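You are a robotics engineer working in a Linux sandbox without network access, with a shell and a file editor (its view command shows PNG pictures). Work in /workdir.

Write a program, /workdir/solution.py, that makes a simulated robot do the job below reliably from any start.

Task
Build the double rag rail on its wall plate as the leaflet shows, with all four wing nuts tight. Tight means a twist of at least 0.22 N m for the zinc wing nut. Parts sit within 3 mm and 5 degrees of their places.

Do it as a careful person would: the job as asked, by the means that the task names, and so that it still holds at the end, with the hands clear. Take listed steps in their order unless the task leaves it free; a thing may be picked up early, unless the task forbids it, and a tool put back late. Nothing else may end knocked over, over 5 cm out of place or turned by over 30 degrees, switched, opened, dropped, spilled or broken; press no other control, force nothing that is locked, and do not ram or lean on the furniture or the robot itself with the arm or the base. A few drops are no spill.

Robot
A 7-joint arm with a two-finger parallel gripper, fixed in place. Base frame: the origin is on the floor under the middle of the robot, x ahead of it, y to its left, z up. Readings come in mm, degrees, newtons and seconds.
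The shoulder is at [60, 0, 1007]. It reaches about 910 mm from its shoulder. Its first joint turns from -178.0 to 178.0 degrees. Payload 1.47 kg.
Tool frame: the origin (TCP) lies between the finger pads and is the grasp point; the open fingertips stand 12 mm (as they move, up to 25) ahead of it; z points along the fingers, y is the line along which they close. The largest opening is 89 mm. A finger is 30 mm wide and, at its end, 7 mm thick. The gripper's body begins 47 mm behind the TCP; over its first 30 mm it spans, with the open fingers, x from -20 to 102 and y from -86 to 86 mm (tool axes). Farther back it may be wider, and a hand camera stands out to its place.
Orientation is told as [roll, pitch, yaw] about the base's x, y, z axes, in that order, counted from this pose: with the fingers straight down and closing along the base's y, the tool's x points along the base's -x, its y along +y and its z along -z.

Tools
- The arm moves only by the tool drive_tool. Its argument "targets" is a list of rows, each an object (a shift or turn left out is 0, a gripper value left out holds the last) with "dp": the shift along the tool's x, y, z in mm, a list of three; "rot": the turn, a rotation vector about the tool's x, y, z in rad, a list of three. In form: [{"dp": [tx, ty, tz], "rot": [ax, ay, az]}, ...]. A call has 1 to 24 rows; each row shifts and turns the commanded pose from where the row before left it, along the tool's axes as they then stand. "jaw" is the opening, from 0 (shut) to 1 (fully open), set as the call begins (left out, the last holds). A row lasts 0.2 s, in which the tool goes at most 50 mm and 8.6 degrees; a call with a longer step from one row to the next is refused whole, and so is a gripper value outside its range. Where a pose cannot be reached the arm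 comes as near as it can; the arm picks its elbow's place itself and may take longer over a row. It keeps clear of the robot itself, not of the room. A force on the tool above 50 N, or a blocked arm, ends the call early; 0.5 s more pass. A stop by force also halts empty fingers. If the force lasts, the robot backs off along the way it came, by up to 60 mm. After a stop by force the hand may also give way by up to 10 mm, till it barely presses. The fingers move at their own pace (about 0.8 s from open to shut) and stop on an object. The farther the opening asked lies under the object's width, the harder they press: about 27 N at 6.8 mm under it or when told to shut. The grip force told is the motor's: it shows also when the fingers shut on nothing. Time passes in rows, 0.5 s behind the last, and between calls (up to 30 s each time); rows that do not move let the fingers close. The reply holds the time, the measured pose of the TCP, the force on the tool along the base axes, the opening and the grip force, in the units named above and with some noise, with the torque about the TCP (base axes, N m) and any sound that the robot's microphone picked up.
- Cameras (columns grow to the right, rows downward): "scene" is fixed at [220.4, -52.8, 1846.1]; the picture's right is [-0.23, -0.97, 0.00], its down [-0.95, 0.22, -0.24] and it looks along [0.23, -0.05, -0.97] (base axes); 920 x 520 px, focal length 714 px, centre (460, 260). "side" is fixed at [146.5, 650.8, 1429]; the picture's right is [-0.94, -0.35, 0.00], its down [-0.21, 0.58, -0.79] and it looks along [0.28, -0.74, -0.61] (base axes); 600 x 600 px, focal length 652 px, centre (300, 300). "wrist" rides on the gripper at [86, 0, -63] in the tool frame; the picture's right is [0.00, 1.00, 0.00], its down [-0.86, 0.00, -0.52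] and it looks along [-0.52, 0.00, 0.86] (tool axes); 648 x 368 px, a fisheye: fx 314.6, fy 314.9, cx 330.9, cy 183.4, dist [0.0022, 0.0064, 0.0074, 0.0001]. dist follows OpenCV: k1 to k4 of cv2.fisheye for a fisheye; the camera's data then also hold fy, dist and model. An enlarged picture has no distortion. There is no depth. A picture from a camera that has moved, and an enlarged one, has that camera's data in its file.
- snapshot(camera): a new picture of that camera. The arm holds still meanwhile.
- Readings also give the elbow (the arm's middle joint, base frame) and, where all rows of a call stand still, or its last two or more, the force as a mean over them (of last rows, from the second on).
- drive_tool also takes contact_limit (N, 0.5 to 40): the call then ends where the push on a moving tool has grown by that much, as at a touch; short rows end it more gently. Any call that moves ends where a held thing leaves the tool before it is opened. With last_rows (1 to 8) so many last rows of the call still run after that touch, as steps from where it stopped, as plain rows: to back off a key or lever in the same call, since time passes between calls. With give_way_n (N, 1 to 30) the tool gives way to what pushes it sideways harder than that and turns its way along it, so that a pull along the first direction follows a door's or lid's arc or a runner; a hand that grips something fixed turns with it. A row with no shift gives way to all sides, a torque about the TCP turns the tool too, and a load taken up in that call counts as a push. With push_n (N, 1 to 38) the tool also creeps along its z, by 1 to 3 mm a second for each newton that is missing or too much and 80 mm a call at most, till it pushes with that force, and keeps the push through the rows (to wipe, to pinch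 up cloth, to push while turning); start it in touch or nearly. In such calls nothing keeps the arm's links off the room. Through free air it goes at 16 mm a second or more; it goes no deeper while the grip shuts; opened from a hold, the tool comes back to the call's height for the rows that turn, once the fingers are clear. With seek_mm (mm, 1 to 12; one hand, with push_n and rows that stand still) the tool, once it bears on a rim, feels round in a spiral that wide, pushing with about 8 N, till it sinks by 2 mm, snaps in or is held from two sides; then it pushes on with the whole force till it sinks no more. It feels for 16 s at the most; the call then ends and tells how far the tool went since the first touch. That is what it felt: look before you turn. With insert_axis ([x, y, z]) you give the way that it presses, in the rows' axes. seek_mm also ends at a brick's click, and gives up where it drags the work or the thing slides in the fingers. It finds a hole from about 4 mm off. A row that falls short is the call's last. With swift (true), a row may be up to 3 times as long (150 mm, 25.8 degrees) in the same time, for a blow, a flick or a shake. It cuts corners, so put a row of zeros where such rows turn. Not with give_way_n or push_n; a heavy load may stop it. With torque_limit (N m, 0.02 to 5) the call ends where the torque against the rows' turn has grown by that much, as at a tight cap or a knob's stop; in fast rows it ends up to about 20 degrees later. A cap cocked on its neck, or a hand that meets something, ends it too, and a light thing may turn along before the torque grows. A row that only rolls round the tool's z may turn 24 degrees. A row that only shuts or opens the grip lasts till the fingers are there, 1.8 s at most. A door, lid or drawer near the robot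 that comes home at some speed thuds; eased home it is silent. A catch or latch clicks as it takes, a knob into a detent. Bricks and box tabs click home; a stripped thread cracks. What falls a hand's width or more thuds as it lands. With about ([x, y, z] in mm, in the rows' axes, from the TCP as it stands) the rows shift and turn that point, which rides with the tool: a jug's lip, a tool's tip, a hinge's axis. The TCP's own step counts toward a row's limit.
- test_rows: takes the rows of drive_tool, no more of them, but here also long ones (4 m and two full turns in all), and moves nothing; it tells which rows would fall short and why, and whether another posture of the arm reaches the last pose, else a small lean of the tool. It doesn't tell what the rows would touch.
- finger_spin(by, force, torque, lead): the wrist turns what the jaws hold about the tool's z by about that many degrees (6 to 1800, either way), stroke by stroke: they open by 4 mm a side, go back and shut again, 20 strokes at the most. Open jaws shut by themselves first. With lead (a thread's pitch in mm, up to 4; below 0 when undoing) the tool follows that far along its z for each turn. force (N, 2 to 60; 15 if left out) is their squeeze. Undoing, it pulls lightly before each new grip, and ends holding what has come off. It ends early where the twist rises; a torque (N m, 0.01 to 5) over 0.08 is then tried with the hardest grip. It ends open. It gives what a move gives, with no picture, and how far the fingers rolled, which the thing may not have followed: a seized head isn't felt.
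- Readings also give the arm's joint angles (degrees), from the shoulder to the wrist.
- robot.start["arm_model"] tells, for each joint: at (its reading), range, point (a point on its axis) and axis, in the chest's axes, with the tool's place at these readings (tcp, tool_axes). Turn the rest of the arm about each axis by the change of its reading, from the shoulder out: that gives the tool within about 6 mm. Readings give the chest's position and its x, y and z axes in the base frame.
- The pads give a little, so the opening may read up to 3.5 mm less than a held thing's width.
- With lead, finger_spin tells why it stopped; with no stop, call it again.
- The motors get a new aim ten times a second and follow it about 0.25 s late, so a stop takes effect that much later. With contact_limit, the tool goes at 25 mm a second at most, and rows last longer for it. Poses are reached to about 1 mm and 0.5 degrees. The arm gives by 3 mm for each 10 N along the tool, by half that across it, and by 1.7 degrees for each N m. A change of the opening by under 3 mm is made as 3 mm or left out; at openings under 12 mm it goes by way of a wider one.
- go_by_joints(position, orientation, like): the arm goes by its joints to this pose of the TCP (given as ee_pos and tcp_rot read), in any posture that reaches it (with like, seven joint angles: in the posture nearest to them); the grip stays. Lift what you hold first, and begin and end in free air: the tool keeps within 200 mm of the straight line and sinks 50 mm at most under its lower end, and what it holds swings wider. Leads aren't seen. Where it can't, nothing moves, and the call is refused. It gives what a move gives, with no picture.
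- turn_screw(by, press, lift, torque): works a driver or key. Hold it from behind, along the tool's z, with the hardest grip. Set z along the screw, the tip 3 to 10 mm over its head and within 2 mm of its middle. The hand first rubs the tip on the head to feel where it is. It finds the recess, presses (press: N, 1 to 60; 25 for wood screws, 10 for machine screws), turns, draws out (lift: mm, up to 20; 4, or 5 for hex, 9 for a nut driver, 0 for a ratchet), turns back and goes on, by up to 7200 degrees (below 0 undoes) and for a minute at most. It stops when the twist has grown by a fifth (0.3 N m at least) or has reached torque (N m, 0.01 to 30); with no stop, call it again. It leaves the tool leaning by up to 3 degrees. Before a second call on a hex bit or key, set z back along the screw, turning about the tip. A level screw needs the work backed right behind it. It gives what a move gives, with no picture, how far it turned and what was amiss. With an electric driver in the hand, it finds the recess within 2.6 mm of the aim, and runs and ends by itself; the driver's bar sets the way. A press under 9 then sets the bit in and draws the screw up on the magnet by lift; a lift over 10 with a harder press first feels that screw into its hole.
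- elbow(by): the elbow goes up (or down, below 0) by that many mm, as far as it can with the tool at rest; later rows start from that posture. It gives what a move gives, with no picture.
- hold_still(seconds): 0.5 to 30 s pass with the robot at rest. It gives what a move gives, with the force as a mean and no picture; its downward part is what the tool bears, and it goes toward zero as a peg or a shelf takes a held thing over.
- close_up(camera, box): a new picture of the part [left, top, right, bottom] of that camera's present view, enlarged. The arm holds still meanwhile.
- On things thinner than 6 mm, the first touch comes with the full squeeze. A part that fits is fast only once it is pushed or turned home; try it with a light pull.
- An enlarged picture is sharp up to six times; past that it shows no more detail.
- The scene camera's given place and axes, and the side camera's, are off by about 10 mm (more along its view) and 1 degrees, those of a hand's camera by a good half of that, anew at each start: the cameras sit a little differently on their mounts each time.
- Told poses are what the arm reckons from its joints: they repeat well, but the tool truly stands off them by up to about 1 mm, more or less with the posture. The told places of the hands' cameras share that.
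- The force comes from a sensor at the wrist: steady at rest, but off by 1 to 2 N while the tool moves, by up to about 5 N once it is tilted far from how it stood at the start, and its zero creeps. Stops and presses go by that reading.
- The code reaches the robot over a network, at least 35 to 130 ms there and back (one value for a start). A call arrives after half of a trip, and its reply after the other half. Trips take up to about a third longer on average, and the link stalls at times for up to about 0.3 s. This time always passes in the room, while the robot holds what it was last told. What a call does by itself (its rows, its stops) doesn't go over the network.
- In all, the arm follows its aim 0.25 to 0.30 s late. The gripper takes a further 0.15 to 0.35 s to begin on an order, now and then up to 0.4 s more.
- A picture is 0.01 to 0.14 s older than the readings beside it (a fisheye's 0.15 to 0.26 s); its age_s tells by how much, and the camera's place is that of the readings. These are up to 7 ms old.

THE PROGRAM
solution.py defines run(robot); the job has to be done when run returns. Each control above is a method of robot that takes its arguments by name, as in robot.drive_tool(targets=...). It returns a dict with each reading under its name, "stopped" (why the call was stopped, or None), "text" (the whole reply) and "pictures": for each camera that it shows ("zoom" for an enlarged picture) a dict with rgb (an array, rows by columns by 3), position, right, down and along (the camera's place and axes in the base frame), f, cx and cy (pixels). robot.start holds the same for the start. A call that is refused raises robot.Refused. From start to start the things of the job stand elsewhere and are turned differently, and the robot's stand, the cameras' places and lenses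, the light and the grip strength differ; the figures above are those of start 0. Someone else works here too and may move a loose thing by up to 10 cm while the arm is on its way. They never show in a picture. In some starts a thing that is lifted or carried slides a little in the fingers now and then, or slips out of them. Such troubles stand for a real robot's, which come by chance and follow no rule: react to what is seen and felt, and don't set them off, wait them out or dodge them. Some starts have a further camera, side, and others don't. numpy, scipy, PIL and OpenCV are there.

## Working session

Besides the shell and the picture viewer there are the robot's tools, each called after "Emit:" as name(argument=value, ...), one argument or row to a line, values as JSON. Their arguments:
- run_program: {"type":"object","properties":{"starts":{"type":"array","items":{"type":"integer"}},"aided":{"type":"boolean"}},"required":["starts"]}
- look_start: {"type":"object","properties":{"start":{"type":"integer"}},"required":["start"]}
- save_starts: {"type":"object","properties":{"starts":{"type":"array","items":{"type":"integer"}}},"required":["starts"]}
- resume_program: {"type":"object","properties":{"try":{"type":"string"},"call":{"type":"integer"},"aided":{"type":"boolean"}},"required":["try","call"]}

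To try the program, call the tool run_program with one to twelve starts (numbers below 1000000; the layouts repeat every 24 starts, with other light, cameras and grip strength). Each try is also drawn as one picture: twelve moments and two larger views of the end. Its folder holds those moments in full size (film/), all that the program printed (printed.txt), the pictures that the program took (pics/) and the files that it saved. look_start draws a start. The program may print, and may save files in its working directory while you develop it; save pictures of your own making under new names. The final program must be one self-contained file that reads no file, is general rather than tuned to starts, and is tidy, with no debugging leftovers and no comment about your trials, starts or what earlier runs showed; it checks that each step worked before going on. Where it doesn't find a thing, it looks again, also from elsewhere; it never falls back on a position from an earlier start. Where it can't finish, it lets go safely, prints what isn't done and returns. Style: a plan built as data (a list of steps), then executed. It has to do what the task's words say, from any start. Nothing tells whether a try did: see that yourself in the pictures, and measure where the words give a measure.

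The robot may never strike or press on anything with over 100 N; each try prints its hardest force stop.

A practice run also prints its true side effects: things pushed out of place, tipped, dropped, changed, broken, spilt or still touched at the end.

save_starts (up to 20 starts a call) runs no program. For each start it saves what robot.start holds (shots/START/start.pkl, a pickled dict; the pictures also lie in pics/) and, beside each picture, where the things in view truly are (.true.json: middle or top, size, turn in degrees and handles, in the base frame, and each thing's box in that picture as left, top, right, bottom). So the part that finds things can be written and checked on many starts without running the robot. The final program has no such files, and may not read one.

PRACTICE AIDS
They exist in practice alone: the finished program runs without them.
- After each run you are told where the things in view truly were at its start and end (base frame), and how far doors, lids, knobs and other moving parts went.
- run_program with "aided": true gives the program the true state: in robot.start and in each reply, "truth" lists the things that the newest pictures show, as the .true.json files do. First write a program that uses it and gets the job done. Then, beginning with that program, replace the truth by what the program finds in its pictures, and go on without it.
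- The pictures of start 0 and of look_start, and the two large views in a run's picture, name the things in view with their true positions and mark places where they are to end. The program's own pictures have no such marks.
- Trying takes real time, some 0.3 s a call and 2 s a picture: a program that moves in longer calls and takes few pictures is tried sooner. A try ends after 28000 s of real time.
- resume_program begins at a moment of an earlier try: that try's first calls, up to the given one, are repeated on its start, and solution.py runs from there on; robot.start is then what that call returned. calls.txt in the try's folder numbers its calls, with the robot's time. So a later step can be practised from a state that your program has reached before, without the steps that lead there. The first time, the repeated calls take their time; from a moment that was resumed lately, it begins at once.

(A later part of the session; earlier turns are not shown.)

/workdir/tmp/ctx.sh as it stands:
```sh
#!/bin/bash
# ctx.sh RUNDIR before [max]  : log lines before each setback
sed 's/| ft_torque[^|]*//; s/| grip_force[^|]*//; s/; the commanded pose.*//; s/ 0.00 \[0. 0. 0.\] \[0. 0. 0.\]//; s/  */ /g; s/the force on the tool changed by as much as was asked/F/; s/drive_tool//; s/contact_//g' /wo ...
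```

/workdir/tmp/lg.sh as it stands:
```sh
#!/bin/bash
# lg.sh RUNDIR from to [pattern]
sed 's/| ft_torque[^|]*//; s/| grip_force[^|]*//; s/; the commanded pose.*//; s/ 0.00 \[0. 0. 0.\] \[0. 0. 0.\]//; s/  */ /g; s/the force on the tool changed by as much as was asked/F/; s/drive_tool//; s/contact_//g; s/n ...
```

Emit:
run_program(
  starts=[8,12,15,1,5,6,11,17,27,48],
)

```text
start 8: the program ran to its end; ended at 1131 s after 889 calls; force stops 0; side effects: none; picture: runs/034_start8/film.png
truly, at the start (base frame, mm): wall plate middle [510.0, -70.0, 791.0], turned -90.0 degrees; spacer block middle [539.0, 158.0, 759.0], turned 90.0 degrees; lower saddle middle [515.0, 202.0, 756.0], turned -90.0 degrees; upper clamp middle [613.0, 251.0, 747.0], turned -5.0 degrees; steel strap middle [378.0, 265.0, 760.0], turned -90.0 degrees; rail bar middle [398.0, -70.0, 760.0], turned -90.0 degrees; spacer block middle [515.0, -462.0, 756.0], turned -111.0 degrees; lower saddle middle [317.0, -334.0, 756.0], turned 87.0 degrees; upper clamp middle [337.0, -262.0, 756.0], turned 89.0 degrees; steel strap middle [378.0, -405.0, 760.0], turned -90.0 degrees; rail bar middle [340.0, -70.0, 760.0], turned -90.0 degrees; zinc wing nut middle [392.0, 324.0, 748.0], turned -168.0 degrees; zinc wing nut middle [285.0, 133.0, 748.0], turned 111.0 degrees; zinc wing nut middle [607.0, -12.0, 748.0], turned 111.0 degrees; zinc wing nut middle [524.0, -364.0, 757.0], turned -155.0 degrees; rail board middle [450.0, -70.0, 749.0], turned -90.0 degrees
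truly, at the end (base frame, mm): wall plate middle [510.0, -70.0, 791.0], turned -90.0 degrees; spacer block middle [511.0, 40.0, 780.0], turned 90.0 degrees; lower saddle middle [511.0, -180.0, 797.0], turned -90.0 degrees; upper clamp middle [511.0, -180.0, 813.0], turned -90.0 degrees; steel strap middle [511.0, -180.0, 822.0], turned -90.0 degrees; rail bar middle [530.0, -70.0, 805.0], turned -90.0 degrees; spacer block middle [511.0, -180.0, 780.0], turned -90.0 degrees; lower saddle middle [511.0, 40.0, 797.0], turned 90.0 degrees; upper clamp middle [511.0, 40.0, 813.0], turned 90.0 degrees; steel strap middle [511.0, 40.0, 822.0], turned -90.0 degrees; rail bar middle [491.0, -70.0, 805.0], turned -90.0 degrees; zinc wing nut middle [392.0, 324.0, 748.0], turned -168.0 degrees; zinc wing nut middle [285.0, 133.0, 748.0], turned 111.0 degrees; zinc wing nut middle [431.0, 143.0, 757.0], turned -160.0 degrees; zinc wing nut middle [526.0, -362.0, 757.0], turned -156.0 degrees; rag rail leaflet middle [745.0, -66.0, 873.0], turned -90.0 degrees
Could not lay in the far rail bar: the rail bar slipped out of the fingers.
Could not centre the near rail bar: the rail bar is not in its grooves.
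Could not centre the near rail bar: the rail bar is not in its grooves.
Could not centre the near rail bar: the rail bar is not in its grooves.
Could not centre the near rail bar: the rail bar is not in its grooves.
Could not centre the near rail bar: the rail bar is not in its grooves.
Could not centre the near rail bar: the rail bar is not in its grooves.
Could not centre the near rail bar: the rail bar is not in its grooves.
Could not centre the near rail bar: the rail bar is not in its grooves.
Not done: centre the near rail bar; screw on the near left wing nut; screw on the far left wing nut; screw on the near right wing nut; screw on the far right wing nut; check that the near left wing nut is still tight; check that the far left wing nut is still tight; check that the near right wing nut is still tight; check that the far right wing nut is still tight.

start 12: the program ran to its end; ended at 1882 s after 1239 calls; force stops 0; side effects: none; picture: runs/034_start12/film.png
truly, at the start (base frame, mm): wall plate middle [545.0, 230.0, 791.0], turned -45.0 degrees; spacer block middle [401.0, 383.0, 759.0], turned -45.0 degrees; lower saddle middle [280.0, 296.0, 756.0], turned 39.0 degrees; upper clamp middle [360.0, 509.0, 756.0], turned -26.0 degrees; steel strap middle [215.0, 375.0, 760.0], turned -45.0 degrees; rail bar middle [466.0, 151.0, 760.0], turned -45.0 degrees; spacer block middle [824.0, -7.0, 759.0], turned 47.0 degrees; lower saddle middle [721.0, 118.0, 756.0], turned -25.0 degrees; upper clamp middle [740.0, 41.0, 756.0], turned -45.0 degrees; steel strap middle [687.0, -101.0, 760.0], turned -45.0 degrees; rail bar middle [424.0, 110.0, 760.0], turned -45.0 degrees; zinc wing nut middle [206.0, 446.0, 748.0], turned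 60.0 degrees; zinc wing nut middle [270.0, 508.0, 748.0], turned -169.0 degrees; zinc wing nut middle [663.0, -11.0, 757.0], turned -75.0 degrees; zinc wing nut middle [581.0, -115.0, 748.0], turned 6.0 degrees; rail board middle [503.0, 188.0, 749.0], turned -45.0 degrees
truly, at the end (base frame, mm): wall plate middle [544.0, 229.0, 791.0], turned -46.0 degrees; spacer block middle [468.0, 309.0, 780.0], turned -46.0 degrees; lower saddle middle [620.0, 149.0, 797.0], turned -46.0 degrees; upper clamp middle [467.0, 309.0, 812.0], turned -46.0 degrees; steel strap middle [467.0, 309.0, 822.0], turned -46.0 degrees; rail bar middle [558.0, 243.0, 805.0], turned -46.0 degrees; spacer block middle [621.0, 150.0, 780.0], turned 134.0 degrees; lower saddle middle [468.0, 309.0, 797.0], turned -46.0 degrees; upper clamp middle [620.0, 149.0, 812.0], turned -46.0 degrees; steel strap middle [621.0, 150.0, 822.0], turned -46.0 degrees; rail bar middle [529.0, 215.0, 805.0], turned -46.0 degrees; zinc wing nut middle [498.0, 338.0, 834.0], turned -146.0 degrees; zinc wing nut middle [589.0, 120.0, 834.0], turned 12.0 degrees; zinc wing nut middle [436.0, 278.0, 834.0], turned -133.0 degrees; zinc wing nut middle [651.0, 180.0, 834.0], turned -157.0 degrees; rail board middle [503.0, 188.0, 749.0], turned -45.0 degrees
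The rag rail is built, and all four wing nuts are tight.

start 15: the program ran to its end; ended at 1984 s after 1297 calls; force stops 0; side effects: none; picture: runs/034_start15/film.png
truly, at the start (base frame, mm): wall plate middle [552.0, 240.0, 791.0], turned -45.0 degrees; spacer block middle [404.0, 373.0, 759.0], turned -56.0 degrees; lower saddle middle [400.0, 472.0, 756.0], turned -25.0 degrees; upper clamp middle [351.0, 554.0, 756.0], turned -52.0 degrees; steel strap middle [221.0, 384.0, 760.0], turned -45.0 degrees; rail bar middle [472.0, 161.0, 760.0], turned -45.0 degrees; spacer block middle [853.0, -16.0, 756.0], turned -22.0 degrees; lower saddle middle [636.0, -30.0, 756.0], turned -138.0 degrees; upper clamp middle [749.0, 22.0, 756.0], turned -180.0 degrees; steel strap middle [695.0, -90.0, 760.0], turned -45.0 degrees; rail bar middle [431.0, 120.0, 760.0], turned -45.0 degrees; zinc wing nut middle [258.0, 488.0, 748.0], turned 32.0 degrees; zinc wing nut middle [224.0, 308.0, 757.0], turned 52.0 degrees; zinc wing nut middle [457.0, 29.0, 748.0], turned -28.0 degrees; zinc wing nut middle [588.0, -111.0, 748.0], turned -121.0 degrees; rail board middle [509.0, 198.0, 749.0], turned -45.0 degrees
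truly, at the end (base frame, mm): wall plate middle [552.0, 239.0, 791.0], turned -46.0 degrees; spacer block middle [475.0, 319.0, 780.0], turned -46.0 degrees; lower saddle middle [628.0, 160.0, 797.0], turned -46.0 degrees; upper clamp middle [475.0, 318.0, 812.0], turned -46.0 degrees; steel strap middle [629.0, 161.0, 822.0], turned -45.0 degrees; rail bar middle [567.0, 252.0, 805.0], turned -46.0 degrees; spacer block middle [629.0, 161.0, 780.0], turned -46.0 degrees; lower saddle middle [475.0, 318.0, 797.0], turned -46.0 degrees; upper clamp middle [629.0, 160.0, 812.0], turned 135.0 degrees; steel strap middle [476.0, 318.0, 822.0], turned -46.0 degrees; rail bar middle [537.0, 225.0, 805.0], turned -46.0 degrees; zinc wing nut middle [598.0, 131.0, 834.0], turned 21.0 degrees; zinc wing nut middle [444.0, 288.0, 834.0], turned 44.0 degrees; zinc wing nut middle [506.0, 348.0, 834.0], turned 47.0 degrees; zinc wing nut middle [659.0, 191.0, 834.0], turned -165.0 degrees; rail board middle [509.0, 198.0, 749.0], turned -45.0 degrees
The rag rail is built, and all four wing nuts are tight.

start 1: the program ran to its end; ended at 2077 s after 1429 calls; force stops 0; side effects: none; picture: runs/034_start1/film.png
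truly, at the start (base frame, mm): wall plate middle [510.0, -20.0, 791.0], turned -90.0 degrees; spacer block middle [515.0, 190.0, 759.0], turned -90.0 degrees; lower saddle middle [515.0, 252.0, 756.0], turned -90.0 degrees; upper clamp middle [514.0, 365.0, 755.0], turned -172.0 degrees; steel strap middle [378.0, 315.0, 760.0], turned -90.0 degrees; rail bar middle [398.0, -20.0, 760.0], turned -90.0 degrees; spacer block middle [515.0, -354.0, 759.0], turned -90.0 degrees; lower saddle middle [547.0, -230.0, 756.0], turned -94.0 degrees; upper clamp middle [515.0, -292.0, 756.0], turned -90.0 degrees; steel strap middle [378.0, -355.0, 760.0], turned -90.0 degrees; rail bar middle [295.0, -49.0, 756.0], turned -101.0 degrees; zinc wing nut middle [364.0, 158.0, 757.0], turned -121.0 degrees; zinc wing nut middle [389.0, 246.0, 757.0], turned -136.0 degrees; zinc wing nut middle [375.0, -268.0, 757.0], turned 0.0 degrees; zinc wing nut middle [433.0, -413.0, 748.0], turned -105.0 degrees; rail board middle [450.0, -20.0, 749.0], turned -90.0 degrees
truly, at the end (base frame, mm): wall plate middle [510.0, -20.0, 791.0], turned -91.0 degrees; spacer block middle [510.0, 91.0, 780.0], turned -91.0 degrees; lower saddle middle [508.0, -130.0, 797.0], turned -91.0 degrees; upper clamp middle [508.0, -130.0, 812.0], turned 89.0 degrees; steel strap middle [509.0, -129.0, 822.0], turned -91.0 degrees; rail bar middle [530.0, -20.0, 805.0], turned -91.0 degrees; spacer block middle [509.0, -130.0, 780.0], turned -91.0 degrees; lower saddle middle [511.0, 90.0, 797.0], turned -91.0 degrees; upper clamp middle [511.0, 90.0, 812.0], turned -91.0 degrees; steel strap middle [511.0, 90.0, 822.0], turned -92.0 degrees; rail bar middle [490.0, -20.0, 805.0], turned -91.0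 degrees; zinc wing nut middle [554.0, 90.0, 834.0], turned 14.0 degrees; zinc wing nut middle [468.0, 91.0, 834.0], turned 22.0 degrees; zinc wing nut middle [466.0, -129.0, 834.0], turned 168.0 degrees; zinc wing nut middle [552.0, -130.0, 834.0], turned 158.0 degrees; rail board middle [450.0, -20.0, 749.0], turned -90.0 degrees
Could not put on the right spacer block: the fingers met something beside the spacer block.
Could not screw on the far left wing nut: the wing nut turned in the fingers.
Could not screw on the far left wing nut: the arm did not get through: stopped in row 12: the held thing left the tool; the commanded pose is now the measured one.
The rag rail is built, and all four wing nuts are tight.

start 5: the program ran to its end; ended at 1825 s after 1275 calls; force stops 0; side effects: none; picture: runs/034_start5/film.png
truly, at the start (base frame, mm): wall plate middle [517.0, 267.0, 791.0], turned -45.0 degrees; spacer block middle [371.0, 418.0, 759.0], turned -45.0 degrees; lower saddle middle [399.0, 516.0, 753.0], turned 49.0 degrees; upper clamp middle [320.0, 619.0, 747.0], turned 73.0 degrees; steel strap middle [186.0, 408.0, 760.0], turned -45.0 degrees; rail bar middle [438.0, 188.0, 760.0], turned -45.0 degrees; spacer block middle [794.0, 37.0, 759.0], turned 134.0 degrees; lower saddle middle [670.0, 123.0, 756.0], turned -45.0 degrees; upper clamp middle [714.0, 80.0, 756.0], turned -45.0 degrees; steel strap middle [663.0, -62.0, 760.0], turned -45.0 degrees; rail bar middle [440.0, 77.0, 758.0], turned 153.0 degrees; zinc wing nut middle [288.0, 445.0, 757.0], turned -125.0 degrees; zinc wing nut middle [287.0, 322.0, 757.0], turned -36.0 degrees; zinc wing nut middle [732.0, -78.0, 748.0], turned -179.0 degrees; zinc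 wing nut middle [563.0, -74.0, 748.0], turned 99.0 degrees
truly, at the end (base frame, mm): wall plate middle [518.0, 268.0, 791.0], turned -45.0 degrees; spacer block middle [596.0, 192.0, 780.0], turned -45.0 degrees; lower saddle middle [596.0, 190.0, 797.0], turned -45.0 degrees; upper clamp middle [596.0, 190.0, 812.0], turned 135.0 degrees; steel strap middle [597.0, 190.0, 822.0], turned -45.0 degrees; rail bar middle [503.0, 254.0, 805.0], turned -45.0 degrees; spacer block middle [439.0, 345.0, 780.0], turned 135.0 degrees; lower saddle middle [440.0, 345.0, 797.0], turned -45.0 degrees; upper clamp middle [440.0, 345.0, 812.0], turned -45.0 degrees; steel strap middle [440.0, 344.0, 822.0], turned -45.0 degrees; rail bar middle [532.0, 282.0, 805.0], turned 135.0 degrees; zinc wing nut middle [470.0, 376.0, 834.0], turned 43.0 degrees; zinc wing nut middle [409.0, 315.0, 834.0], turned 48.0 degrees; zinc wing nut middle [626.0, 221.0, 834.0], turned -151.0 degrees; zinc wing nut middle [565.0, 160.0, 834.0], turned -148.0 degrees; rail board middle [477.0, 227.0, 749.0], turned -44.0 degrees
The rag rail is built, and all four wing nuts are tight.

start 6: the program ran to its end; ended at 1695 s after 1214 calls; force stops 0; side effects: none; picture: runs/034_start6/film.png
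truly, at the start (base frame, mm): wall plate middle [552.0, 311.0, 791.0], turned -45.0 degrees; spacer block middle [233.0, 353.0, 759.0], turned -53.0 degrees; lower saddle middle [399.0, 457.0, 756.0], turned 158.0 degrees; upper clamp middle [319.0, 551.0, 756.0], turned -45.0 degrees; steel strap middle [221.0, 455.0, 760.0], turned -45.0 degrees; rail bar middle [472.0, 232.0, 760.0], turned -45.0 degrees; spacer block middle [849.0, 60.0, 756.0], turned 157.0 degrees; lower saddle middle [650.0, 119.0, 756.0], turned -64.0 degrees; upper clamp middle [769.0, 154.0, 756.0], turned -130.0 degrees; steel strap middle [695.0, -19.0, 760.0], turned -45.0 degrees; rail bar middle [431.0, 191.0, 760.0], turned -45.0 degrees; zinc wing nut middle [230.0, 544.0, 748.0], turned -143.0 degrees; zinc wing nut middle [280.0, 330.0, 757.0], turned -146.0 degrees; zinc wing nut middle [605.0, -29.0, 757.0], turned 34.0 degrees; zinc wing nut middle [530.0, 18.0, 748.0], turned 143.0 degrees; rail board middle [509.0, 269.0, 749.0], turned -45.0 degrees
truly, at the end (base frame, mm): wall plate middle [550.0, 310.0, 791.0], turned -45.0 degrees; spacer block middle [629.0, 232.0, 780.0], turned -45.0 degrees; lower saddle middle [629.0, 232.0, 797.0], turned 135.0 degrees; upper clamp middle [629.0, 232.0, 812.0], turned -45.0 degrees; steel strap middle [473.0, 388.0, 822.0], turned -45.0 degrees; rail bar middle [565.0, 325.0, 805.0], turned -45.0 degrees; spacer block middle [473.0, 388.0, 780.0], turned 135.0 degrees; lower saddle middle [474.0, 388.0, 797.0], turned -45.0 degrees; upper clamp middle [474.0, 388.0, 812.0], turned -45.0 degrees; steel strap middle [629.0, 232.0, 822.0], turned -45.0 degrees; rail bar middle [536.0, 297.0, 805.0], turned -45.0 degrees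; zinc wing nut middle [658.0, 262.0, 834.0], turned 33.0 degrees; zinc wing nut middle [503.0, 418.0, 834.0], turned 54.0 degrees; zinc wing nut middle [442.0, 357.0, 834.0], turned -124.0 degrees; zinc wing nut middle [597.0, 202.0, 834.0], turned 40.0 degrees; rag rail leaflet middle [736.0, 477.0, 873.0], turned -42.0 degrees
Could not put on the left lower saddle: the lower saddle is not where it was.
The rag rail is built, and all four wing nuts are tight.

start 11: the program ran to its end; ended at 2111 s after 1328 calls; force stops 0; side effects: none; picture: runs/034_start11/film.png
truly, at the start (base frame, mm): wall plate middle [556.0, 303.0, 791.0], turned -45.0 degrees; spacer block middle [425.0, 441.0, 759.0], turned -50.0 degrees; lower saddle middle [419.0, 529.0, 756.0], turned -36.0 degrees; upper clamp middle [352.0, 639.0, 753.0], turned 104.0 degrees; steel strap middle [227.0, 450.0, 760.0], turned -45.0 degrees; rail bar middle [441.0, 260.0, 760.0], turned 136.0 degrees; spacer block middle [739.0, 75.0, 759.0], turned -45.0 degrees; lower saddle middle [584.0, 54.0, 756.0], turned -14.0 degrees; upper clamp middle [695.0, 142.0, 756.0], turned -17.0 degrees; steel strap middle [697.0, -28.0, 760.0], turned -45.0 degrees; rail bar middle [435.0, 184.0, 760.0], turned -45.0 degrees; zinc wing nut middle [149.0, 401.0, 748.0], turned -72.0 degrees; zinc wing nut middle [256.0, 324.0, 756.0], turned 81.0 degrees; zinc wing nut middle [834.0, 163.0, 748.0], turned 118.0 degrees; zinc wing nut middle [490.0, 63.0, 748.0], turned 45.0 degrees
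truly, at the end (base frame, mm): wall plate middle [555.0, 304.0, 791.0], turned -46.0 degrees; spacer block middle [631.0, 225.0, 780.0], turned -46.0 degrees; lower saddle middle [478.0, 383.0, 797.0], turned -46.0 degrees; upper clamp middle [631.0, 225.0, 812.0], turned 134.0 degrees; steel strap middle [632.0, 225.0, 822.0], turned -46.0 degrees; rail bar middle [569.0, 317.0, 805.0], turned 134.0 degrees; spacer block middle [478.0, 382.0, 780.0], turned -46.0 degrees; lower saddle middle [631.0, 225.0, 797.0], turned -46.0 degrees; upper clamp middle [478.0, 382.0, 812.0], turned -47.0 degrees; steel strap middle [479.0, 383.0, 822.0], turned -47.0 degrees; rail bar middle [540.0, 289.0, 805.0], turned -46.0 degrees; zinc wing nut middle [601.0, 195.0, 834.0], turned 29.0 degrees; zinc wing nut middle [448.0, 353.0, 834.0], turned 52.0 degrees; zinc wing nut middle [509.0, 413.0, 834.0], turned 52.0 degrees; zinc wing nut middle [663.0, 255.0, 834.0], turned -157.0 degrees; rail board middle [514.0, 262.0, 749.0], turned -46.0 degrees
Could not screw on the near left wing nut: the wing nut turned in the fingers.
The rag rail is built, and all four wing nuts are tight.

start 17: the program ran to its end; ended at 1756 s after 1209 calls; force stops 0; side effects: none; picture: runs/034_start17/film.png
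truly, at the start (base frame, mm): wall plate middle [534.0, -150.0, 791.0], turned 93.0 degrees; spacer block middle [515.0, 61.0, 759.0], turned -91.0 degrees; lower saddle middle [516.0, 123.0, 756.0], turned -91.0 degrees; upper clamp middle [599.0, 219.0, 756.0], turned 37.0 degrees; steel strap middle [380.0, 188.0, 760.0], turned -91.0 degrees; rail bar middle [395.0, -147.0, 760.0], turned -91.0 degrees; spacer block middle [568.0, -528.0, 759.0], turned -11.0 degrees; lower saddle middle [510.0, -359.0, 756.0], turned -91.0 degrees; upper clamp middle [352.0, -413.0, 756.0], turned -104.0 degrees; steel strap middle [371.0, -482.0, 760.0], turned -91.0 degrees; rail bar middle [347.0, -211.0, 760.0], turned 84.0 degrees; zinc wing nut middle [364.0, 103.0, 757.0], turned 124.0 degrees; zinc wing nut middle [290.0, -47.0, 748.0], turned -88.0 degrees; zinc wing nut middle [399.0, -543.0, 748.0], turned 109.0 degrees; zinc wing nut middle [409.0, -330.0, 757.0], turned -121.0 degrees; rail board middle [447.0, -148.0, 749.0], turned -91.0 degrees
truly, at the end (base frame, mm): wall plate middle [532.0, -149.0, 791.0], turned 92.0 degrees; spacer block middle [537.0, -259.0, 780.0], turned -88.0 degrees; lower saddle middle [536.0, -259.0, 797.0], turned -88.0 degrees; upper clamp middle [528.0, -40.0, 812.0], turned 92.0 degrees; steel strap middle [536.0, -259.0, 822.0], turned -88.0 degrees; rail bar middle [512.0, -149.0, 805.0], turned -88.0 degrees; spacer block middle [527.0, -40.0, 780.0], turned 92.0 degrees; lower saddle middle [528.0, -39.0, 797.0], turned -88.0 degrees; upper clamp middle [536.0, -259.0, 812.0], turned -88.0 degrees; steel strap middle [528.0, -39.0, 822.0], turned -89.0 degrees; rail bar middle [552.0, -148.0, 805.0], turned 92.0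 degrees; zinc wing nut middle [485.0, -41.0, 834.0], turned -5.0 degrees; zinc wing nut middle [493.0, -261.0, 834.0], turned 152.0 degrees; zinc wing nut middle [579.0, -258.0, 834.0], turned 161.0 degrees; zinc wing nut middle [571.0, -38.0, 834.0], turned 3.0 degrees; rag rail leaflet middle [774.0, -135.0, 873.0], turned -87.0 degrees
Could not put on the right spacer block: the fingers met something beside the spacer block.
The rag rail is built, and all four wing nuts are tight.

start 27: the program ran to its end; ended at 2541 s after 1745 calls; force stops 0; side effects: none; picture: runs/034_start27/film.png
truly, at the start (base frame, mm): wall plate middle [563.0, -20.0, 791.0], turned -90.0 degrees; spacer block middle [569.0, 190.0, 759.0], turned -90.0 degrees; lower saddle middle [569.0, 252.0, 756.0], turned -90.0 degrees; upper clamp middle [601.0, 339.0, 756.0], turned -36.0 degrees; steel strap middle [432.0, 316.0, 760.0], turned -90.0 degrees; rail bar middle [451.0, -19.0, 760.0], turned -90.0 degrees; spacer block middle [663.0, -340.0, 757.0], turned -80.0 degrees; lower saddle middle [568.0, -230.0, 756.0], turned -90.0 degrees; upper clamp middle [568.0, -292.0, 756.0], turned -90.0 degrees; steel strap middle [430.0, -354.0, 760.0], turned -90.0 degrees; rail bar middle [345.0, -86.0, 756.0], turned -99.0 degrees; zinc wing nut middle [348.0, 97.0, 749.0], turned -102.0 degrees; zinc wing nut middle [378.0, 177.0, 757.0], turned 36.0 degrees; zinc wing nut middle [569.0, -393.0, 757.0], turned -74.0 degrees; zinc wing nut middle [381.0, -292.0, 757.0], turned 18.0 degrees; rail board middle [503.0, -19.0, 749.0], turned -90.0 degrees
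truly, at the end (base frame, mm): wall plate middle [562.0, -19.0, 791.0], turned -90.0 degrees; spacer block middle [562.0, 91.0, 780.0], turned -90.0 degrees; lower saddle middle [563.0, -129.0, 797.0], turned -90.0 degrees; upper clamp middle [563.0, -129.0, 812.0], turned -90.0 degrees; steel strap middle [562.0, -129.0, 822.0], turned -90.0 degrees; rail bar middle [582.0, -19.0, 805.0], turned -90.0 degrees; spacer block middle [563.0, -130.0, 780.0], turned -90.0 degrees; lower saddle middle [561.0, 92.0, 797.0], turned -90.0 degrees; upper clamp middle [562.0, 90.0, 812.0], turned -90.0 degrees; steel strap middle [562.0, 91.0, 822.0], turned -90.0 degrees; rail bar middle [542.0, -19.0, 805.0], turned -90.0 degrees; zinc wing nut middle [604.0, 91.0, 834.0], turned 14.0 degrees; zinc wing nut middle [518.0, 91.0, 834.0], turned 22.0 degrees; zinc wing nut middle [605.0, -129.0, 834.0], turned -7.0 degrees; zinc wing nut middle [519.0, -129.0, 834.0], turned 168.0 degrees; rail board middle [503.0, -19.0, 749.0], turned -90.0 degrees
Could not put on the left lower saddle: the lower saddle slipped out of the fingers.
Could not lay in the far rail bar: the rail bar is not in its grooves.
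Could not lay in the far rail bar: the rail bar is not where it was.
Could not screw on the near left wing nut: the wing nut slipped out of the fingers.
Could not screw on the near left wing nut: the wing nut slipped out of the fingers.
Could not screw on the near right wing nut: the fingers met something beside the wing nut.
Could not screw on the near right wing nut: the fingers met something beside the wing nut.
Could not screw on the near right wing nut: the wing nut slipped out of the fingers.
The rag rail is built, and all four wing nuts are tight.

start 48: the program ran to its end; ended at 2125 s after 1430 calls; force stops 0; side effects: none; picture: runs/034_start48/film.png
truly, at the start (base frame, mm): wall plate middle [510.0, -120.0, 791.0], turned -90.0 degrees; spacer block middle [515.0, 90.0, 759.0], turned -90.0 degrees; lower saddle middle [526.0, 182.0, 756.0], turned -85.0 degrees; upper clamp middle [537.0, 274.0, 753.0], turned -165.0 degrees; steel strap middle [378.0, 215.0, 760.0], turned -90.0 degrees; rail bar middle [398.0, -120.0, 760.0], turned -90.0 degrees; spacer block middle [515.0, -454.0, 759.0], turned -90.0 degrees; lower saddle middle [515.0, -330.0, 756.0], turned -90.0 degrees; upper clamp middle [501.0, -392.0, 756.0], turned -113.0 degrees; steel strap middle [378.0, -455.0, 760.0], turned -90.0 degrees; rail bar middle [318.0, -184.0, 758.0], turned -73.0 degrees; zinc wing nut middle [299.0, 177.0, 750.0], turned 93.0 degrees; zinc wing nut middle [321.0, 27.0, 757.0], turned -35.0 degrees; zinc wing nut middle [571.0, -506.0, 748.0], turned -58.0 degrees; zinc wing nut middle [498.0, -512.0, 748.0], turned 7.0 degrees; rail board middle [450.0, -120.0, 749.0], turned -90.0 degrees
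truly, at the end (base frame, mm): wall plate middle [500.0, -118.0, 791.0], turned -90.0 degrees; spacer block middle [500.0, -228.0, 780.0], turned -90.0 degrees; lower saddle middle [499.0, -228.0, 797.0], turned -90.0 degrees; upper clamp middle [499.0, -229.0, 812.0], turned 90.0 degrees; steel strap middle [500.0, -228.0, 822.0], turned -90.0 degrees; rail bar middle [479.0, -117.0, 805.0], turned -90.0 degrees; spacer block middle [501.0, -8.0, 780.0], turned -90.0 degrees; lower saddle middle [500.0, -8.0, 797.0], turned -90.0 degrees; upper clamp middle [500.0, -9.0, 812.0], turned -90.0 degrees; steel strap middle [501.0, -9.0, 822.0], turned -90.0 degrees; rail bar middle [519.0, -117.0, 805.0], turned -90.0 degrees; zinc wing nut middle [543.0, -8.0, 834.0], turned 4.0 degrees; zinc wing nut middle [457.0, -8.0, 834.0], turned -173.0 degrees; zinc wing nut middle [543.0, -228.0, 834.0], turned 162.0 degrees; zinc wing nut middle [457.0, -228.0, 834.0], turned 170.0 degrees; rail board middle [444.0, -117.0, 749.0], turned -90.0 degrees
Could not lay in the near rail bar: the rail bar slipped out of the fingers.
Could not put on the left upper clamp: the fingers missed the upper clamp.
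Could not screw on the near left wing nut: the wing nut slipped out of the fingers.
Could not screw on the near left wing nut: the wing nut turned in the fingers.
Could not screw on the far left wing nut: the wing nut is not where it was.
Could not screw on the far right wing nut: the wing nut slipped out of the fingers.
The rag rail is built, and all four wing nuts are tight.
```

```bash
cd /workdir; tmp/lg.sh 034_start8 1 200 'bar|!!!|shove|nut|#####' 150 | head -70; echo; grep -h " bar  *[0-9]" runs/034*/log.txt runs/033*/log.txt | awk '$4=="bar"{print int($5*25)/25}' | sort -n | uniq -c
```

```text
 3 c71 t82 examine rail bar 0.67 [340.1 -70. 760.1] [ 0. -0.1 -89.9]
 4 c79 t90 examine rail bar 0.67 [398.3 -69.8 760.3] [ -0.1 -0.1 -89.9]
 11 c135 t154 examine wing nut 0.54 [286.1 133.7 748.2] [55.9 84.6 85.2]
 12 c143 t164 examine wing nut 0.62 [391.8 324.7 748.1] [-88.8 -10.9 8.6]
 13 c151 t178 examine wing nut 0.49 [ 524. -363.1 757.4] [ 22.3 -111.5 -115.4]
 14 c159 t189 examine wing nut 0.55 [607.9 -11.9 748. ] [-86.9 42.4 -66.1]
##### 0 find the wall plate and the parts True t 189.2 cpu 26
 15 c160 t189 shove [ 13. -48.3 0. ] 0.00 [599.2 20.4 777.9] [-103.5 -135. -10.9]
 16 c182 t248 examine wing nut 0.49 [615.8 -41. 748. ] [-85.8 47.1 -70.8]
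 18 c188 t279 hover wing nut 0.53 [615.7 -40.7 748.1] [-86.8 47.7 -70.6] moved [-0.1 0.3 0.1] [-0.4 1. -0.2]
 20 c196 t292 held wing nut 0.66 [ 5.9 -0.2 20. ] [ 74.6 -66.8 -77.9] moved [ 0.6 0.4 -0.2] [ 0.4 -0.8 -2.6]
 23 c216 t317 examine wing nut 0.47 [431. 143.3 757. ] [-85.2 -28.2 2. ]
##### 1 move aside the wing nuts that the rail would shut in True t 317.1 cpu 80
##### 2 put on the left spacer block True t 365.1 cpu 81
##### 3 put on the right spacer block True t 407.9 cpu 81
##### 4 put on the left lower saddle True t 449.8 cpu 82
##### 5 put on the right lower saddle True t 486.9 cpu 83
 61 c346 t494 hover rail bar 0.81 [398.3 -68.7 760.2] [ -0.3 -0.4 -89.9] moved [-0. 1.1 -0. ] [-0.3 -0. -0. ]
 63 c353 t507 !!! lay in the far rail bar: the rail bar slipped out of the fingers
 65 c385 t544 examine rail bar 0.65 [384.1 -68.8 760.3] [ 0. -0.1 84.1]
 67 c391 t553 hover rail bar 0.80 [384.2 -67.5 760.2] [-0.3 0.2 84.1] moved [ 0. 1.2 -0.1] [-0.4 0. 0. ]
 72 c418 t588 bar 0.41 [0.2 0.2 0. ] [0. 0. 0.]
##### 6 lay in the far rail bar True t 587.8 cpu 90
 74 c424 t595 hover rail bar 0.80 [340.4 -68.6 760. ] [ -0.3 -0.3 -90. ] moved [ 0.2 1.3 -0. ] [-0.4 -0. -0.1]
 79 c451 t630 bar 0.48 [ 0.2 -0. 0. ] [0. 0. 0.]
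##### 7 lay in the near rail bar True t 630.5 cpu 91
##### 8 put on the left upper clamp True t 668.2 cpu 92
##### 9 put on the right upper clamp True t 709.8 cpu 93
##### 10 put on the left steel strap True t 749.2 cpu 93
##### 11 put on the right steel strap True t 786.5 cpu 94
116 c590 t793 bar 0.29 [-0.2 -0.1 0. ] [0. 0. 0.]
##### 12 centre the far rail bar True t 793.1 cpu 95
117 c598 t801 bar 0.27 [0.2 0.3 0. ] [0. 0. 0.]
118 c598 t801 !!! centre the near rail bar: the rail bar is not in its grooves
120 c628 t836 examine rail bar -0.27 [491.1 -66. 755. ] [ 0. 0. -90.]
121 c636 t844 examine rail bar -0.09 [454.6 -60.9 745.1] [-14.9 -16.8 -90.1]
122 c644 t854 examine rail bar 0.10 [ 444. -63. 1001.9] [ 11.1 11.5 -89.1]
123 c652 t863 examine rail bar 0.15 [514.4 -27.9 737.7] [ -8.5 -9.4 -89.3]
124 c660 t873 examine rail bar 0.42 [493.8 -58. 766.9] [-14.8 -14.9 -89.4]
125 c668 t882 examine rail bar 0.46 [504.2 -66. 749.1] [-18.6 -17.2 -90.6]
126 c668 t882 !!! centre the near rail bar: the rail bar is not in its grooves
128 c691 t909 !!! centre the near rail bar: the rail bar is not in its grooves
130 c722 t944 examine rail bar -0.42 [485.7 -72.7 751.4] [ -1.7 -1.7 -88.4]
131 c730 t952 examine rail bar -0.42 [504.2 -66. 749.1] [ -0. -0. -91.8]
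132 c738 t960 examine rail bar 0.08 [502.1 -95.7 794.3] [ -2.8 -3.1 -96.9]
133 c746 t969 examine rail bar 0.42 [479.1 -56. 779. ] [-10.3 -8.2 -78.7]
134 c754 t978 examine wing nut -0.28 [497.2 -27.4 753.1] [ -39.6 -49.4 -116.7]
135 c754 t978 !!! centre the near rail bar: the rail bar is not in its grooves
137 c784 t1012 examine rail bar -0.27 [491.1 -66. 755. ] [ 0. 0. -90.]
138 c792 t1020 examine rail bar 0.37 [491.6 -59.9 775.8] [ -3.3 -4.1 -77.1]
139 c800 t1028 examine rail bar 0.55 [502.1 -68.7 793.5] [ 3.5 4. -85. ]
140 c800 t1028 !!! centre the near rail bar: the rail bar is not in its grooves
142 c823 t1054 !!! centre the near rail bar: the rail bar is not in its grooves
144 c846 t1080 !!! centre the near rail bar: the rail bar is not in its grooves
148 c878 t1120 examine rail bar -0.27 [491.1 -64.5 755. ] [ 0. 0. -90.]
149 c886 t1127 examine rail bar 0.50 [505.1 -69. 795.6] [ 2.7 3. -83.8]
150 c886 t1127 !!! centre the near rail bar: the rail bar is not in its grooves
##### 13 centre the near rail bar False t 1127.4 cpu 150

      1 0.24
     10 0.28
     16 0.32
     16 0.36
     14 0.4
     19 0.44
     11 0.48
```

```bash
cd /workdir; cat tmp/mont.py; python3 tmp/mont.py 034 start8 79 116 117; ls runs/034_start8 | head -30 | tr '\n' ' '
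```

```text
import sys,glob,cv2,numpy as np
d=glob.glob(f'/workdir/runs/{int(sys.argv[1]):03d}_*'+(sys.argv[2] if sys.argv[2]!='-' else ''))[0]
ims=[]
for n in sys.argv[3:]:
    f=glob.glob(f'{d}/L{int(n):03d}_*')[0]; im=cv2.imread(f); cv2.putText(im,f.split('/')[-1][:-4],(5,25),0,0.8,(0,255,255),2); ims.append(im)
W=1800; rows=[]; cur=[]
for im in ims:
    if sum(i.shape[1] for i in cur)+im.shape[1]>W and cur: rows.append(cur); cur=[]
    cur.append(im)
rows.append(cur); W=max(sum(i.shape[1] for i in r) for r in rows)
out=np.vstack([np.pad(np.hstack(r),((0,0),(0,W-sum(i.shape[1] for i in r)),(0,0))) for r in rows])
s=min(1,1500/out.shape[1],1300/out.shape[0]); cv2.imwrite('/workdir/tmp/a.png',cv2.resize(out,None,fx=s,fy=s,interpolation=cv2.INTER_AREA))
L001_examine.jpg L002_examine.jpg L003_examine.jpg L004_examine.jpg L005_examine.jpg L006_examine.jpg L007_examine.jpg L008_examine.jpg L009_examine.jpg L010_examine.jpg L011_examine.jpg L012_examine.jpg L013_examine.jpg L014_examine.jpg L016_examine.jpg L018_hover.jpg L020_held.jpg L023_examine.jpg L025_hover.jpg L027_held.jpg L028_held.jpg L029_plate.jpg L032_check.jpg L034_hover.jpg L036_held.jpg L037_held.jpg L038_plate.jpg L041_check.jpg L043_hover.jpg L045_held.jpg 
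```

View /workdir/tmp/a.png

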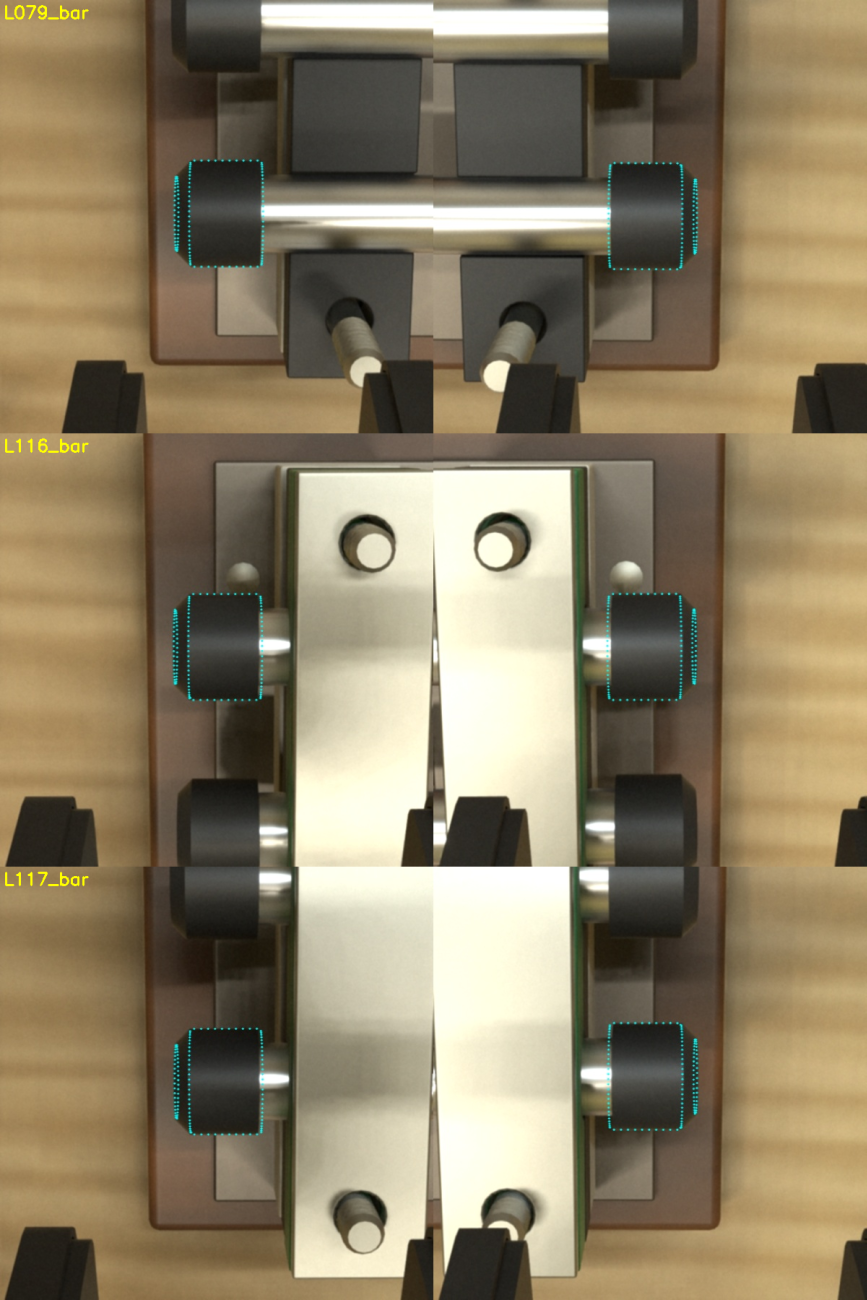

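```bash
cd /workdir; ls runs/034_start8/pics | wc -l; ls runs/034_start8/pics | sed -n '1,12p' | tr '\n' ' '; cat runs/034_start8/pics/$(ls runs/034_start8/pics | grep json | sed -n 8p); echo; sed -n '590,600p' runs/034_start8/calls.txt | cut -c1-200; tmp/ctx.sh 034_start27 6 24; du -sh runs; df -h . | tail -1
```

```text
350
000_scene.json 000_scene.png 000_side.json 000_side.png 000_wrist.json 000_wrist.png 006_zoom.json 006_zoom.png 012_zoom.json 012_zoom.png 017_zoom.json 017_zoom.png {"position": [463.2, -422.7, 1200.1], "right": [0.001, -1.0, 0.0027], "down": [-1.0, -0.001, -0.007], "along": [0.007, -0.0027, -1.0], "f": 542.8, "cx": 324.8, "cy": 320.7, "age_s": 0.201}
590 793.2 s close_up
591 793.7 s test_rows
592 796.7 s drive_tool
593 797.8 s hold_still
594 797.8 s close_up
595 797.9 s test_rows
596 800.1 s drive_tool
597 801.2 s hold_still
598 801.2 s close_up
599 802.4 s drive_tool
600 804.0 s drive_tool
 37 c235 t314 check spacer block 0.91 [ 0.2 -0.6 0.3] [0.1 0.1 0.2]
##### 3 put on the right spacer block True t 314.3 cpu 34
 38 c236 t314 grasp open 38 width 26 bite 11.5 polar [558. -24. 778. 0. -0. 24.] 0.00 [-0. 0. 20.8] [-180. 0. -0.]
 39 c240 t319 hover lower saddle 0.86 [ 568. -229.4 756.7] [ 0. -0.1 -0. ] moved [-0.3 0.5 -0.1] [0.1 0.2 0.1]
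 40 c246 t330 shut width 25.8 force 22.2 [0.5, -0.2, 0.1] 0.00 [ 0.7 -0.5 20.7] [-180. 0.1 0.2]
 41 c250 t335 held lower saddle 0.84 [-0.1 0.1 21.1] [-179.8 -0. -0.2] moved [-0.7 0.6 0.4] [ 0.2 -0.2 0.1]
 42 c253 t339 !!! put on the left lower saddle: the lower saddle slipped out of the fingers
--
 65 c367 t481 hover rail bar 0.81 [451.7 -18.8 760.3] [ -0.2 -0.3 -90.1] moved [-0.1 1.1 -0. ] [-0.4 0. 0. ]
 66 c371 t489 shut width 16.0 force 21.8 [0.2, -0.2, 0.7] 0.00 [ 1.3 -0. 17.3] [179.8 -0.1 -0.1]
 67 c378 t497 plate 0.82 [563. -19. 749.5] [ 0. -0.2 -90.3] moved [-0.8 1. 0. ] [ 0. 0. -0.2]
 68 c382 t502 entered [0.5, 0.0, -0.6] 0.00 [ -0.1 -0. -37.1] [ 0.1 -0.4 -0.1]
 69 c383 t506 seated h 0.0 [0.2, 0.5, 1.5] 0.00 [-0.3 -0.3 -0.5] [ 0.1 0.2 -0. ]
 70 c394 t517 bar 0.28 [-8.4 1. -0. ] [0. 0. 0.]
 71 c394 t517 !!! lay in the far rail bar: the rail bar is not in its grooves
--
 74 c433 t563 examine rail bar 0.72 [345.4 -87. 756.3] [ 1.3 -1.5 81.5]
 75 c441 t572 examine rail bar 0.39 [ 582.2 -106.2 793. ] [-11.6 -11.4 -89.8]
 76 c449 t583 examine rail bar 0.28 [588. -30.2 760.1] [ 8.4 6.9 -94.8]
 77 c457 t592 examine rail bar -0.00 [598.8 12.8 770.3] [-11.1 -11.7 -88.9]
 78 c458 t592 grasp open 28 width 16 bite 9.0 polar [529. -9. 805. -14. -2. -81.] 0.00 [20. -0. 18.] [179.9 0. -0. ]
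 79 c463 t602 hover rail bar 0.11 [ 582.1 -105.8 793.3] [-11.6 -11.3 -89.8] moved [-0.1 0.4 0.4] [0.1 0. 0. ]
 80 c463 t602 !!! lay in the far rail bar: the rail bar is not where it was
--
4.9G	runs
/dev/vda        252G  6.5G   75G   8% /
```

```bash
cd /workdir; python3 tmp/mont.py 034 start27 70 75; tmp/lg.sh 034_start27 80 110 'bar|!!!|#####' 130
```

```text
 80 c463 t602 !!! lay in the far rail bar: the rail bar is not where it was
 82 c494 t637 examine rail bar 0.32 [ 577.1 -104.4 778.6] [ -0. -0.1 -92.4]
 83 c502 t646 examine rail bar 0.71 [345.4 -87.1 756.1] [ 1.4 -1.6 81.5]
 84 c510 t654 examine rail bar 0.59 [ 582.3 -103.6 803.3] [ -7.9 -8. -90.1]
 86 c516 t664 hover rail bar 0.78 [ 582.5 -102.1 803.1] [ -8.1 -8.2 -90.1] moved [ 0.2 1.5 -0.3] [-0.3 0. -0. ]
 91 c543 t699 bar 0.45 [-0.5 0.5 0. ] [0. 0. 0.]
##### 6 lay in the far rail bar True t 699.0 cpu 67
 93 c549 t707 hover rail bar 0.80 [345.6 -85.4 756. ] [ 1. -1.3 81.5] moved [0.2 1.5 0.1] [-0.3 0. -0. ]
 98 c580 t748 bar 0.32 [ 0.1 -0.9 -0. ] [0. 0. 0.]
##### 7 lay in the near rail bar True t 747.8 cpu 68
##### 8 put on the left upper clamp True t 787.9 cpu 69
```

View /workdir/tmp/a.png

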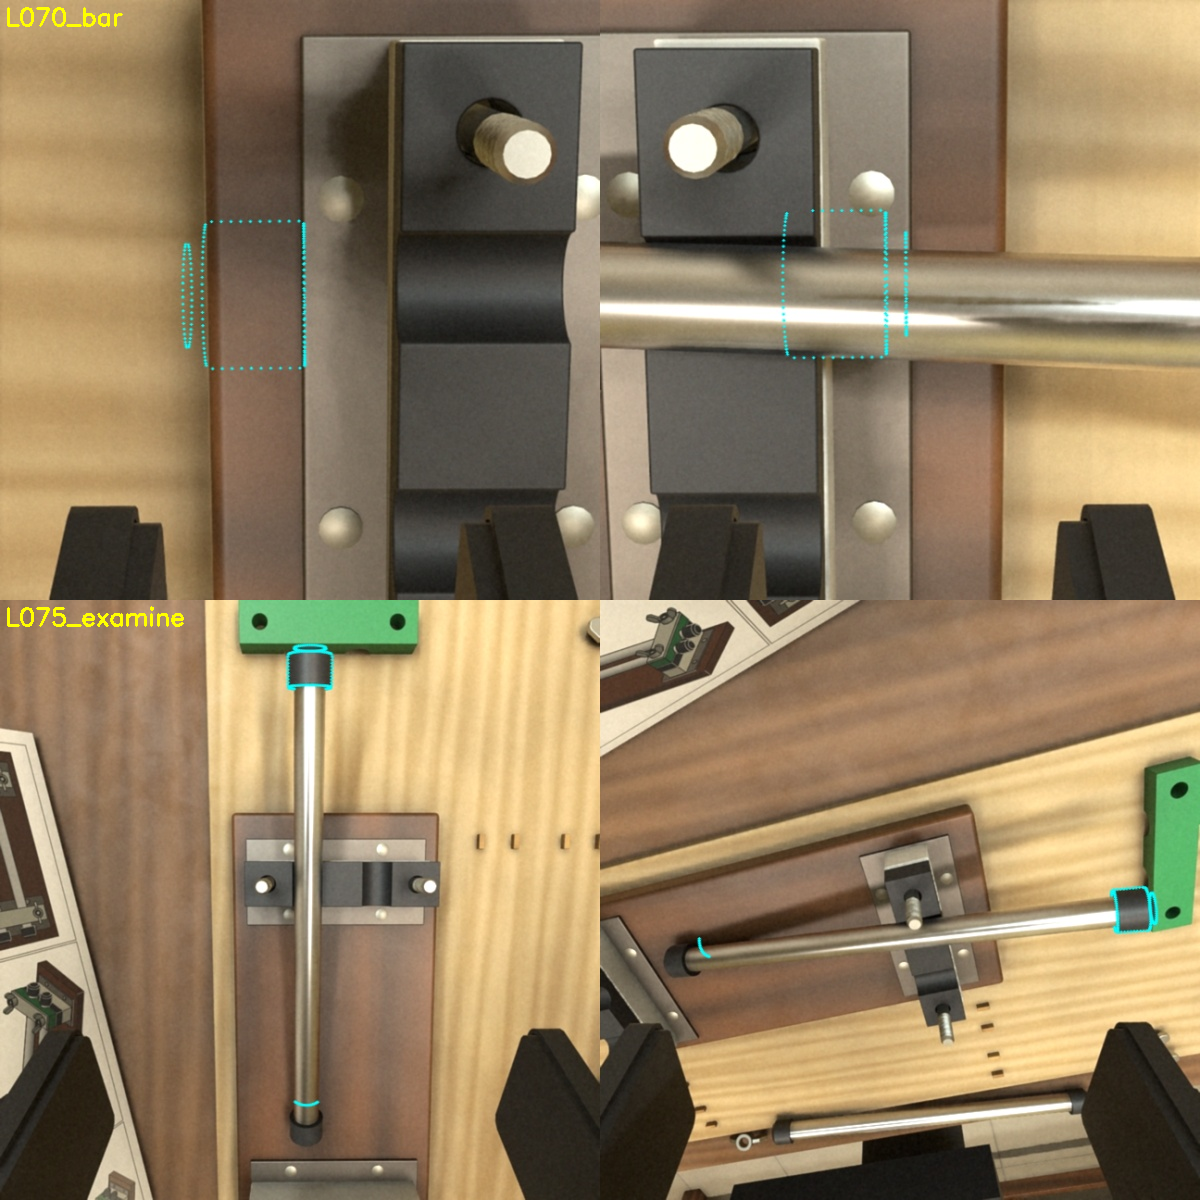

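```bash
cd /workdir; python3 tmp/mont.py 034 start27 65 67; sed -n '366,394p' runs/034_start27/calls.txt | cut -c1-60 | tr '\n' ';'; grep -n -A12 " 66 c371" runs/034_start27/log.txt | cut -c1-330 | head -14
```

```text
366 481.0 s hold_still;367 481.1 s close_up;368 482.2 s drive_tool;369 483.3 s hold_still;370 488.2 s drive_tool;371 489.4 s drive_tool;372 491.6 s drive_tool;373 493.2 s drive_tool;374 494.3 s hold_still;375 494.4 s test_rows;376 496.0 s drive_tool;377 497.1 s hold_still;378 497.2 s close_up;379 498.1 s drive_tool;380 499.0 s drive_tool;381 500.1 s hold_still;382 502.1 s drive_tool;383 505.5 s drive_tool;384 506.8 s drive_tool;385 508.0 s drive_tool;386 509.0 s drive_tool;387 509.2 s test_rows;388 512.2 s drive_tool;389 513.3 s hold_still;390 513.4 s close_up;391 513.6 s test_rows;392 515.8 s drive_tool;393 516.9 s hold_still;394 517.0 s close_up;79: 66 c371 t489 shut width 16.0 force 21.8 [0.2, -0.2, 0.7] 0.00 [ 1.3 -0.  17.3] [179.8  -0.1  -0.1]
80- 67 c378 t497 plate  0.82 [563.  -19.  749.5] [  0.   -0.2 -90.3] moved [-0.8  1.   0. ] [ 0.   0.  -0.2]
81- 68 c382 t502 entered [0.5, 0.0, -0.6] 0.00 [ -0.1  -0.  -37.1] [ 0.1 -0.4 -0.1]
82- 69 c383 t506 seated h 0.0 [0.2, 0.5, 1.5] 0.00 [-0.3 -0.3 -0.5] [ 0.1  0.2 -0. ]
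83- 70 c394 t517 bar  0.28 [-8.4  1.  -0. ] [0. 0. 0.]
84- 71 c394 t517 !!! lay in the far rail bar: the rail bar is not in its grooves 0.00 [0. 0. 0.] [0. 0. 0.]
85- 72 c417 t543 plate  0.73 [564.2 -19.8 749.8] [  0.   -0.1 -90.1] moved [ 1.2 -0.8  0.2] [0.1 0.  0.2]
86- 73 c425 t555 examine rail bar 0.31 [ 582.4 -104.6  773.4] [  1.9   1.9 -90.4]
87- 74 c433 t563 examine rail bar 0.72 [345.4 -87.  756.3] [ 1.3 -1.5 81.5]
88- 75 c441 t572 examine rail bar 0.39 [ 582.2 -106.2  793. ] [-11.6 -11.4 -89.8]
89- 76 c449 t583 examine rail bar 0.28 [588.  -30.2 760.1] [  8.4   6.9 -94.8]
90- 77 c457 t592 examine rail bar -0.00 [598.8  12.8 770.3] [-11.1 -11.7 -88.9]
91- 78 c458 t592 grasp open 28 width 16 bite 9.0 polar [529.  -9. 805. -14.  -2. -81.] 0.00 [20. -0. 18.] [179.9   0.   -0. ]
```

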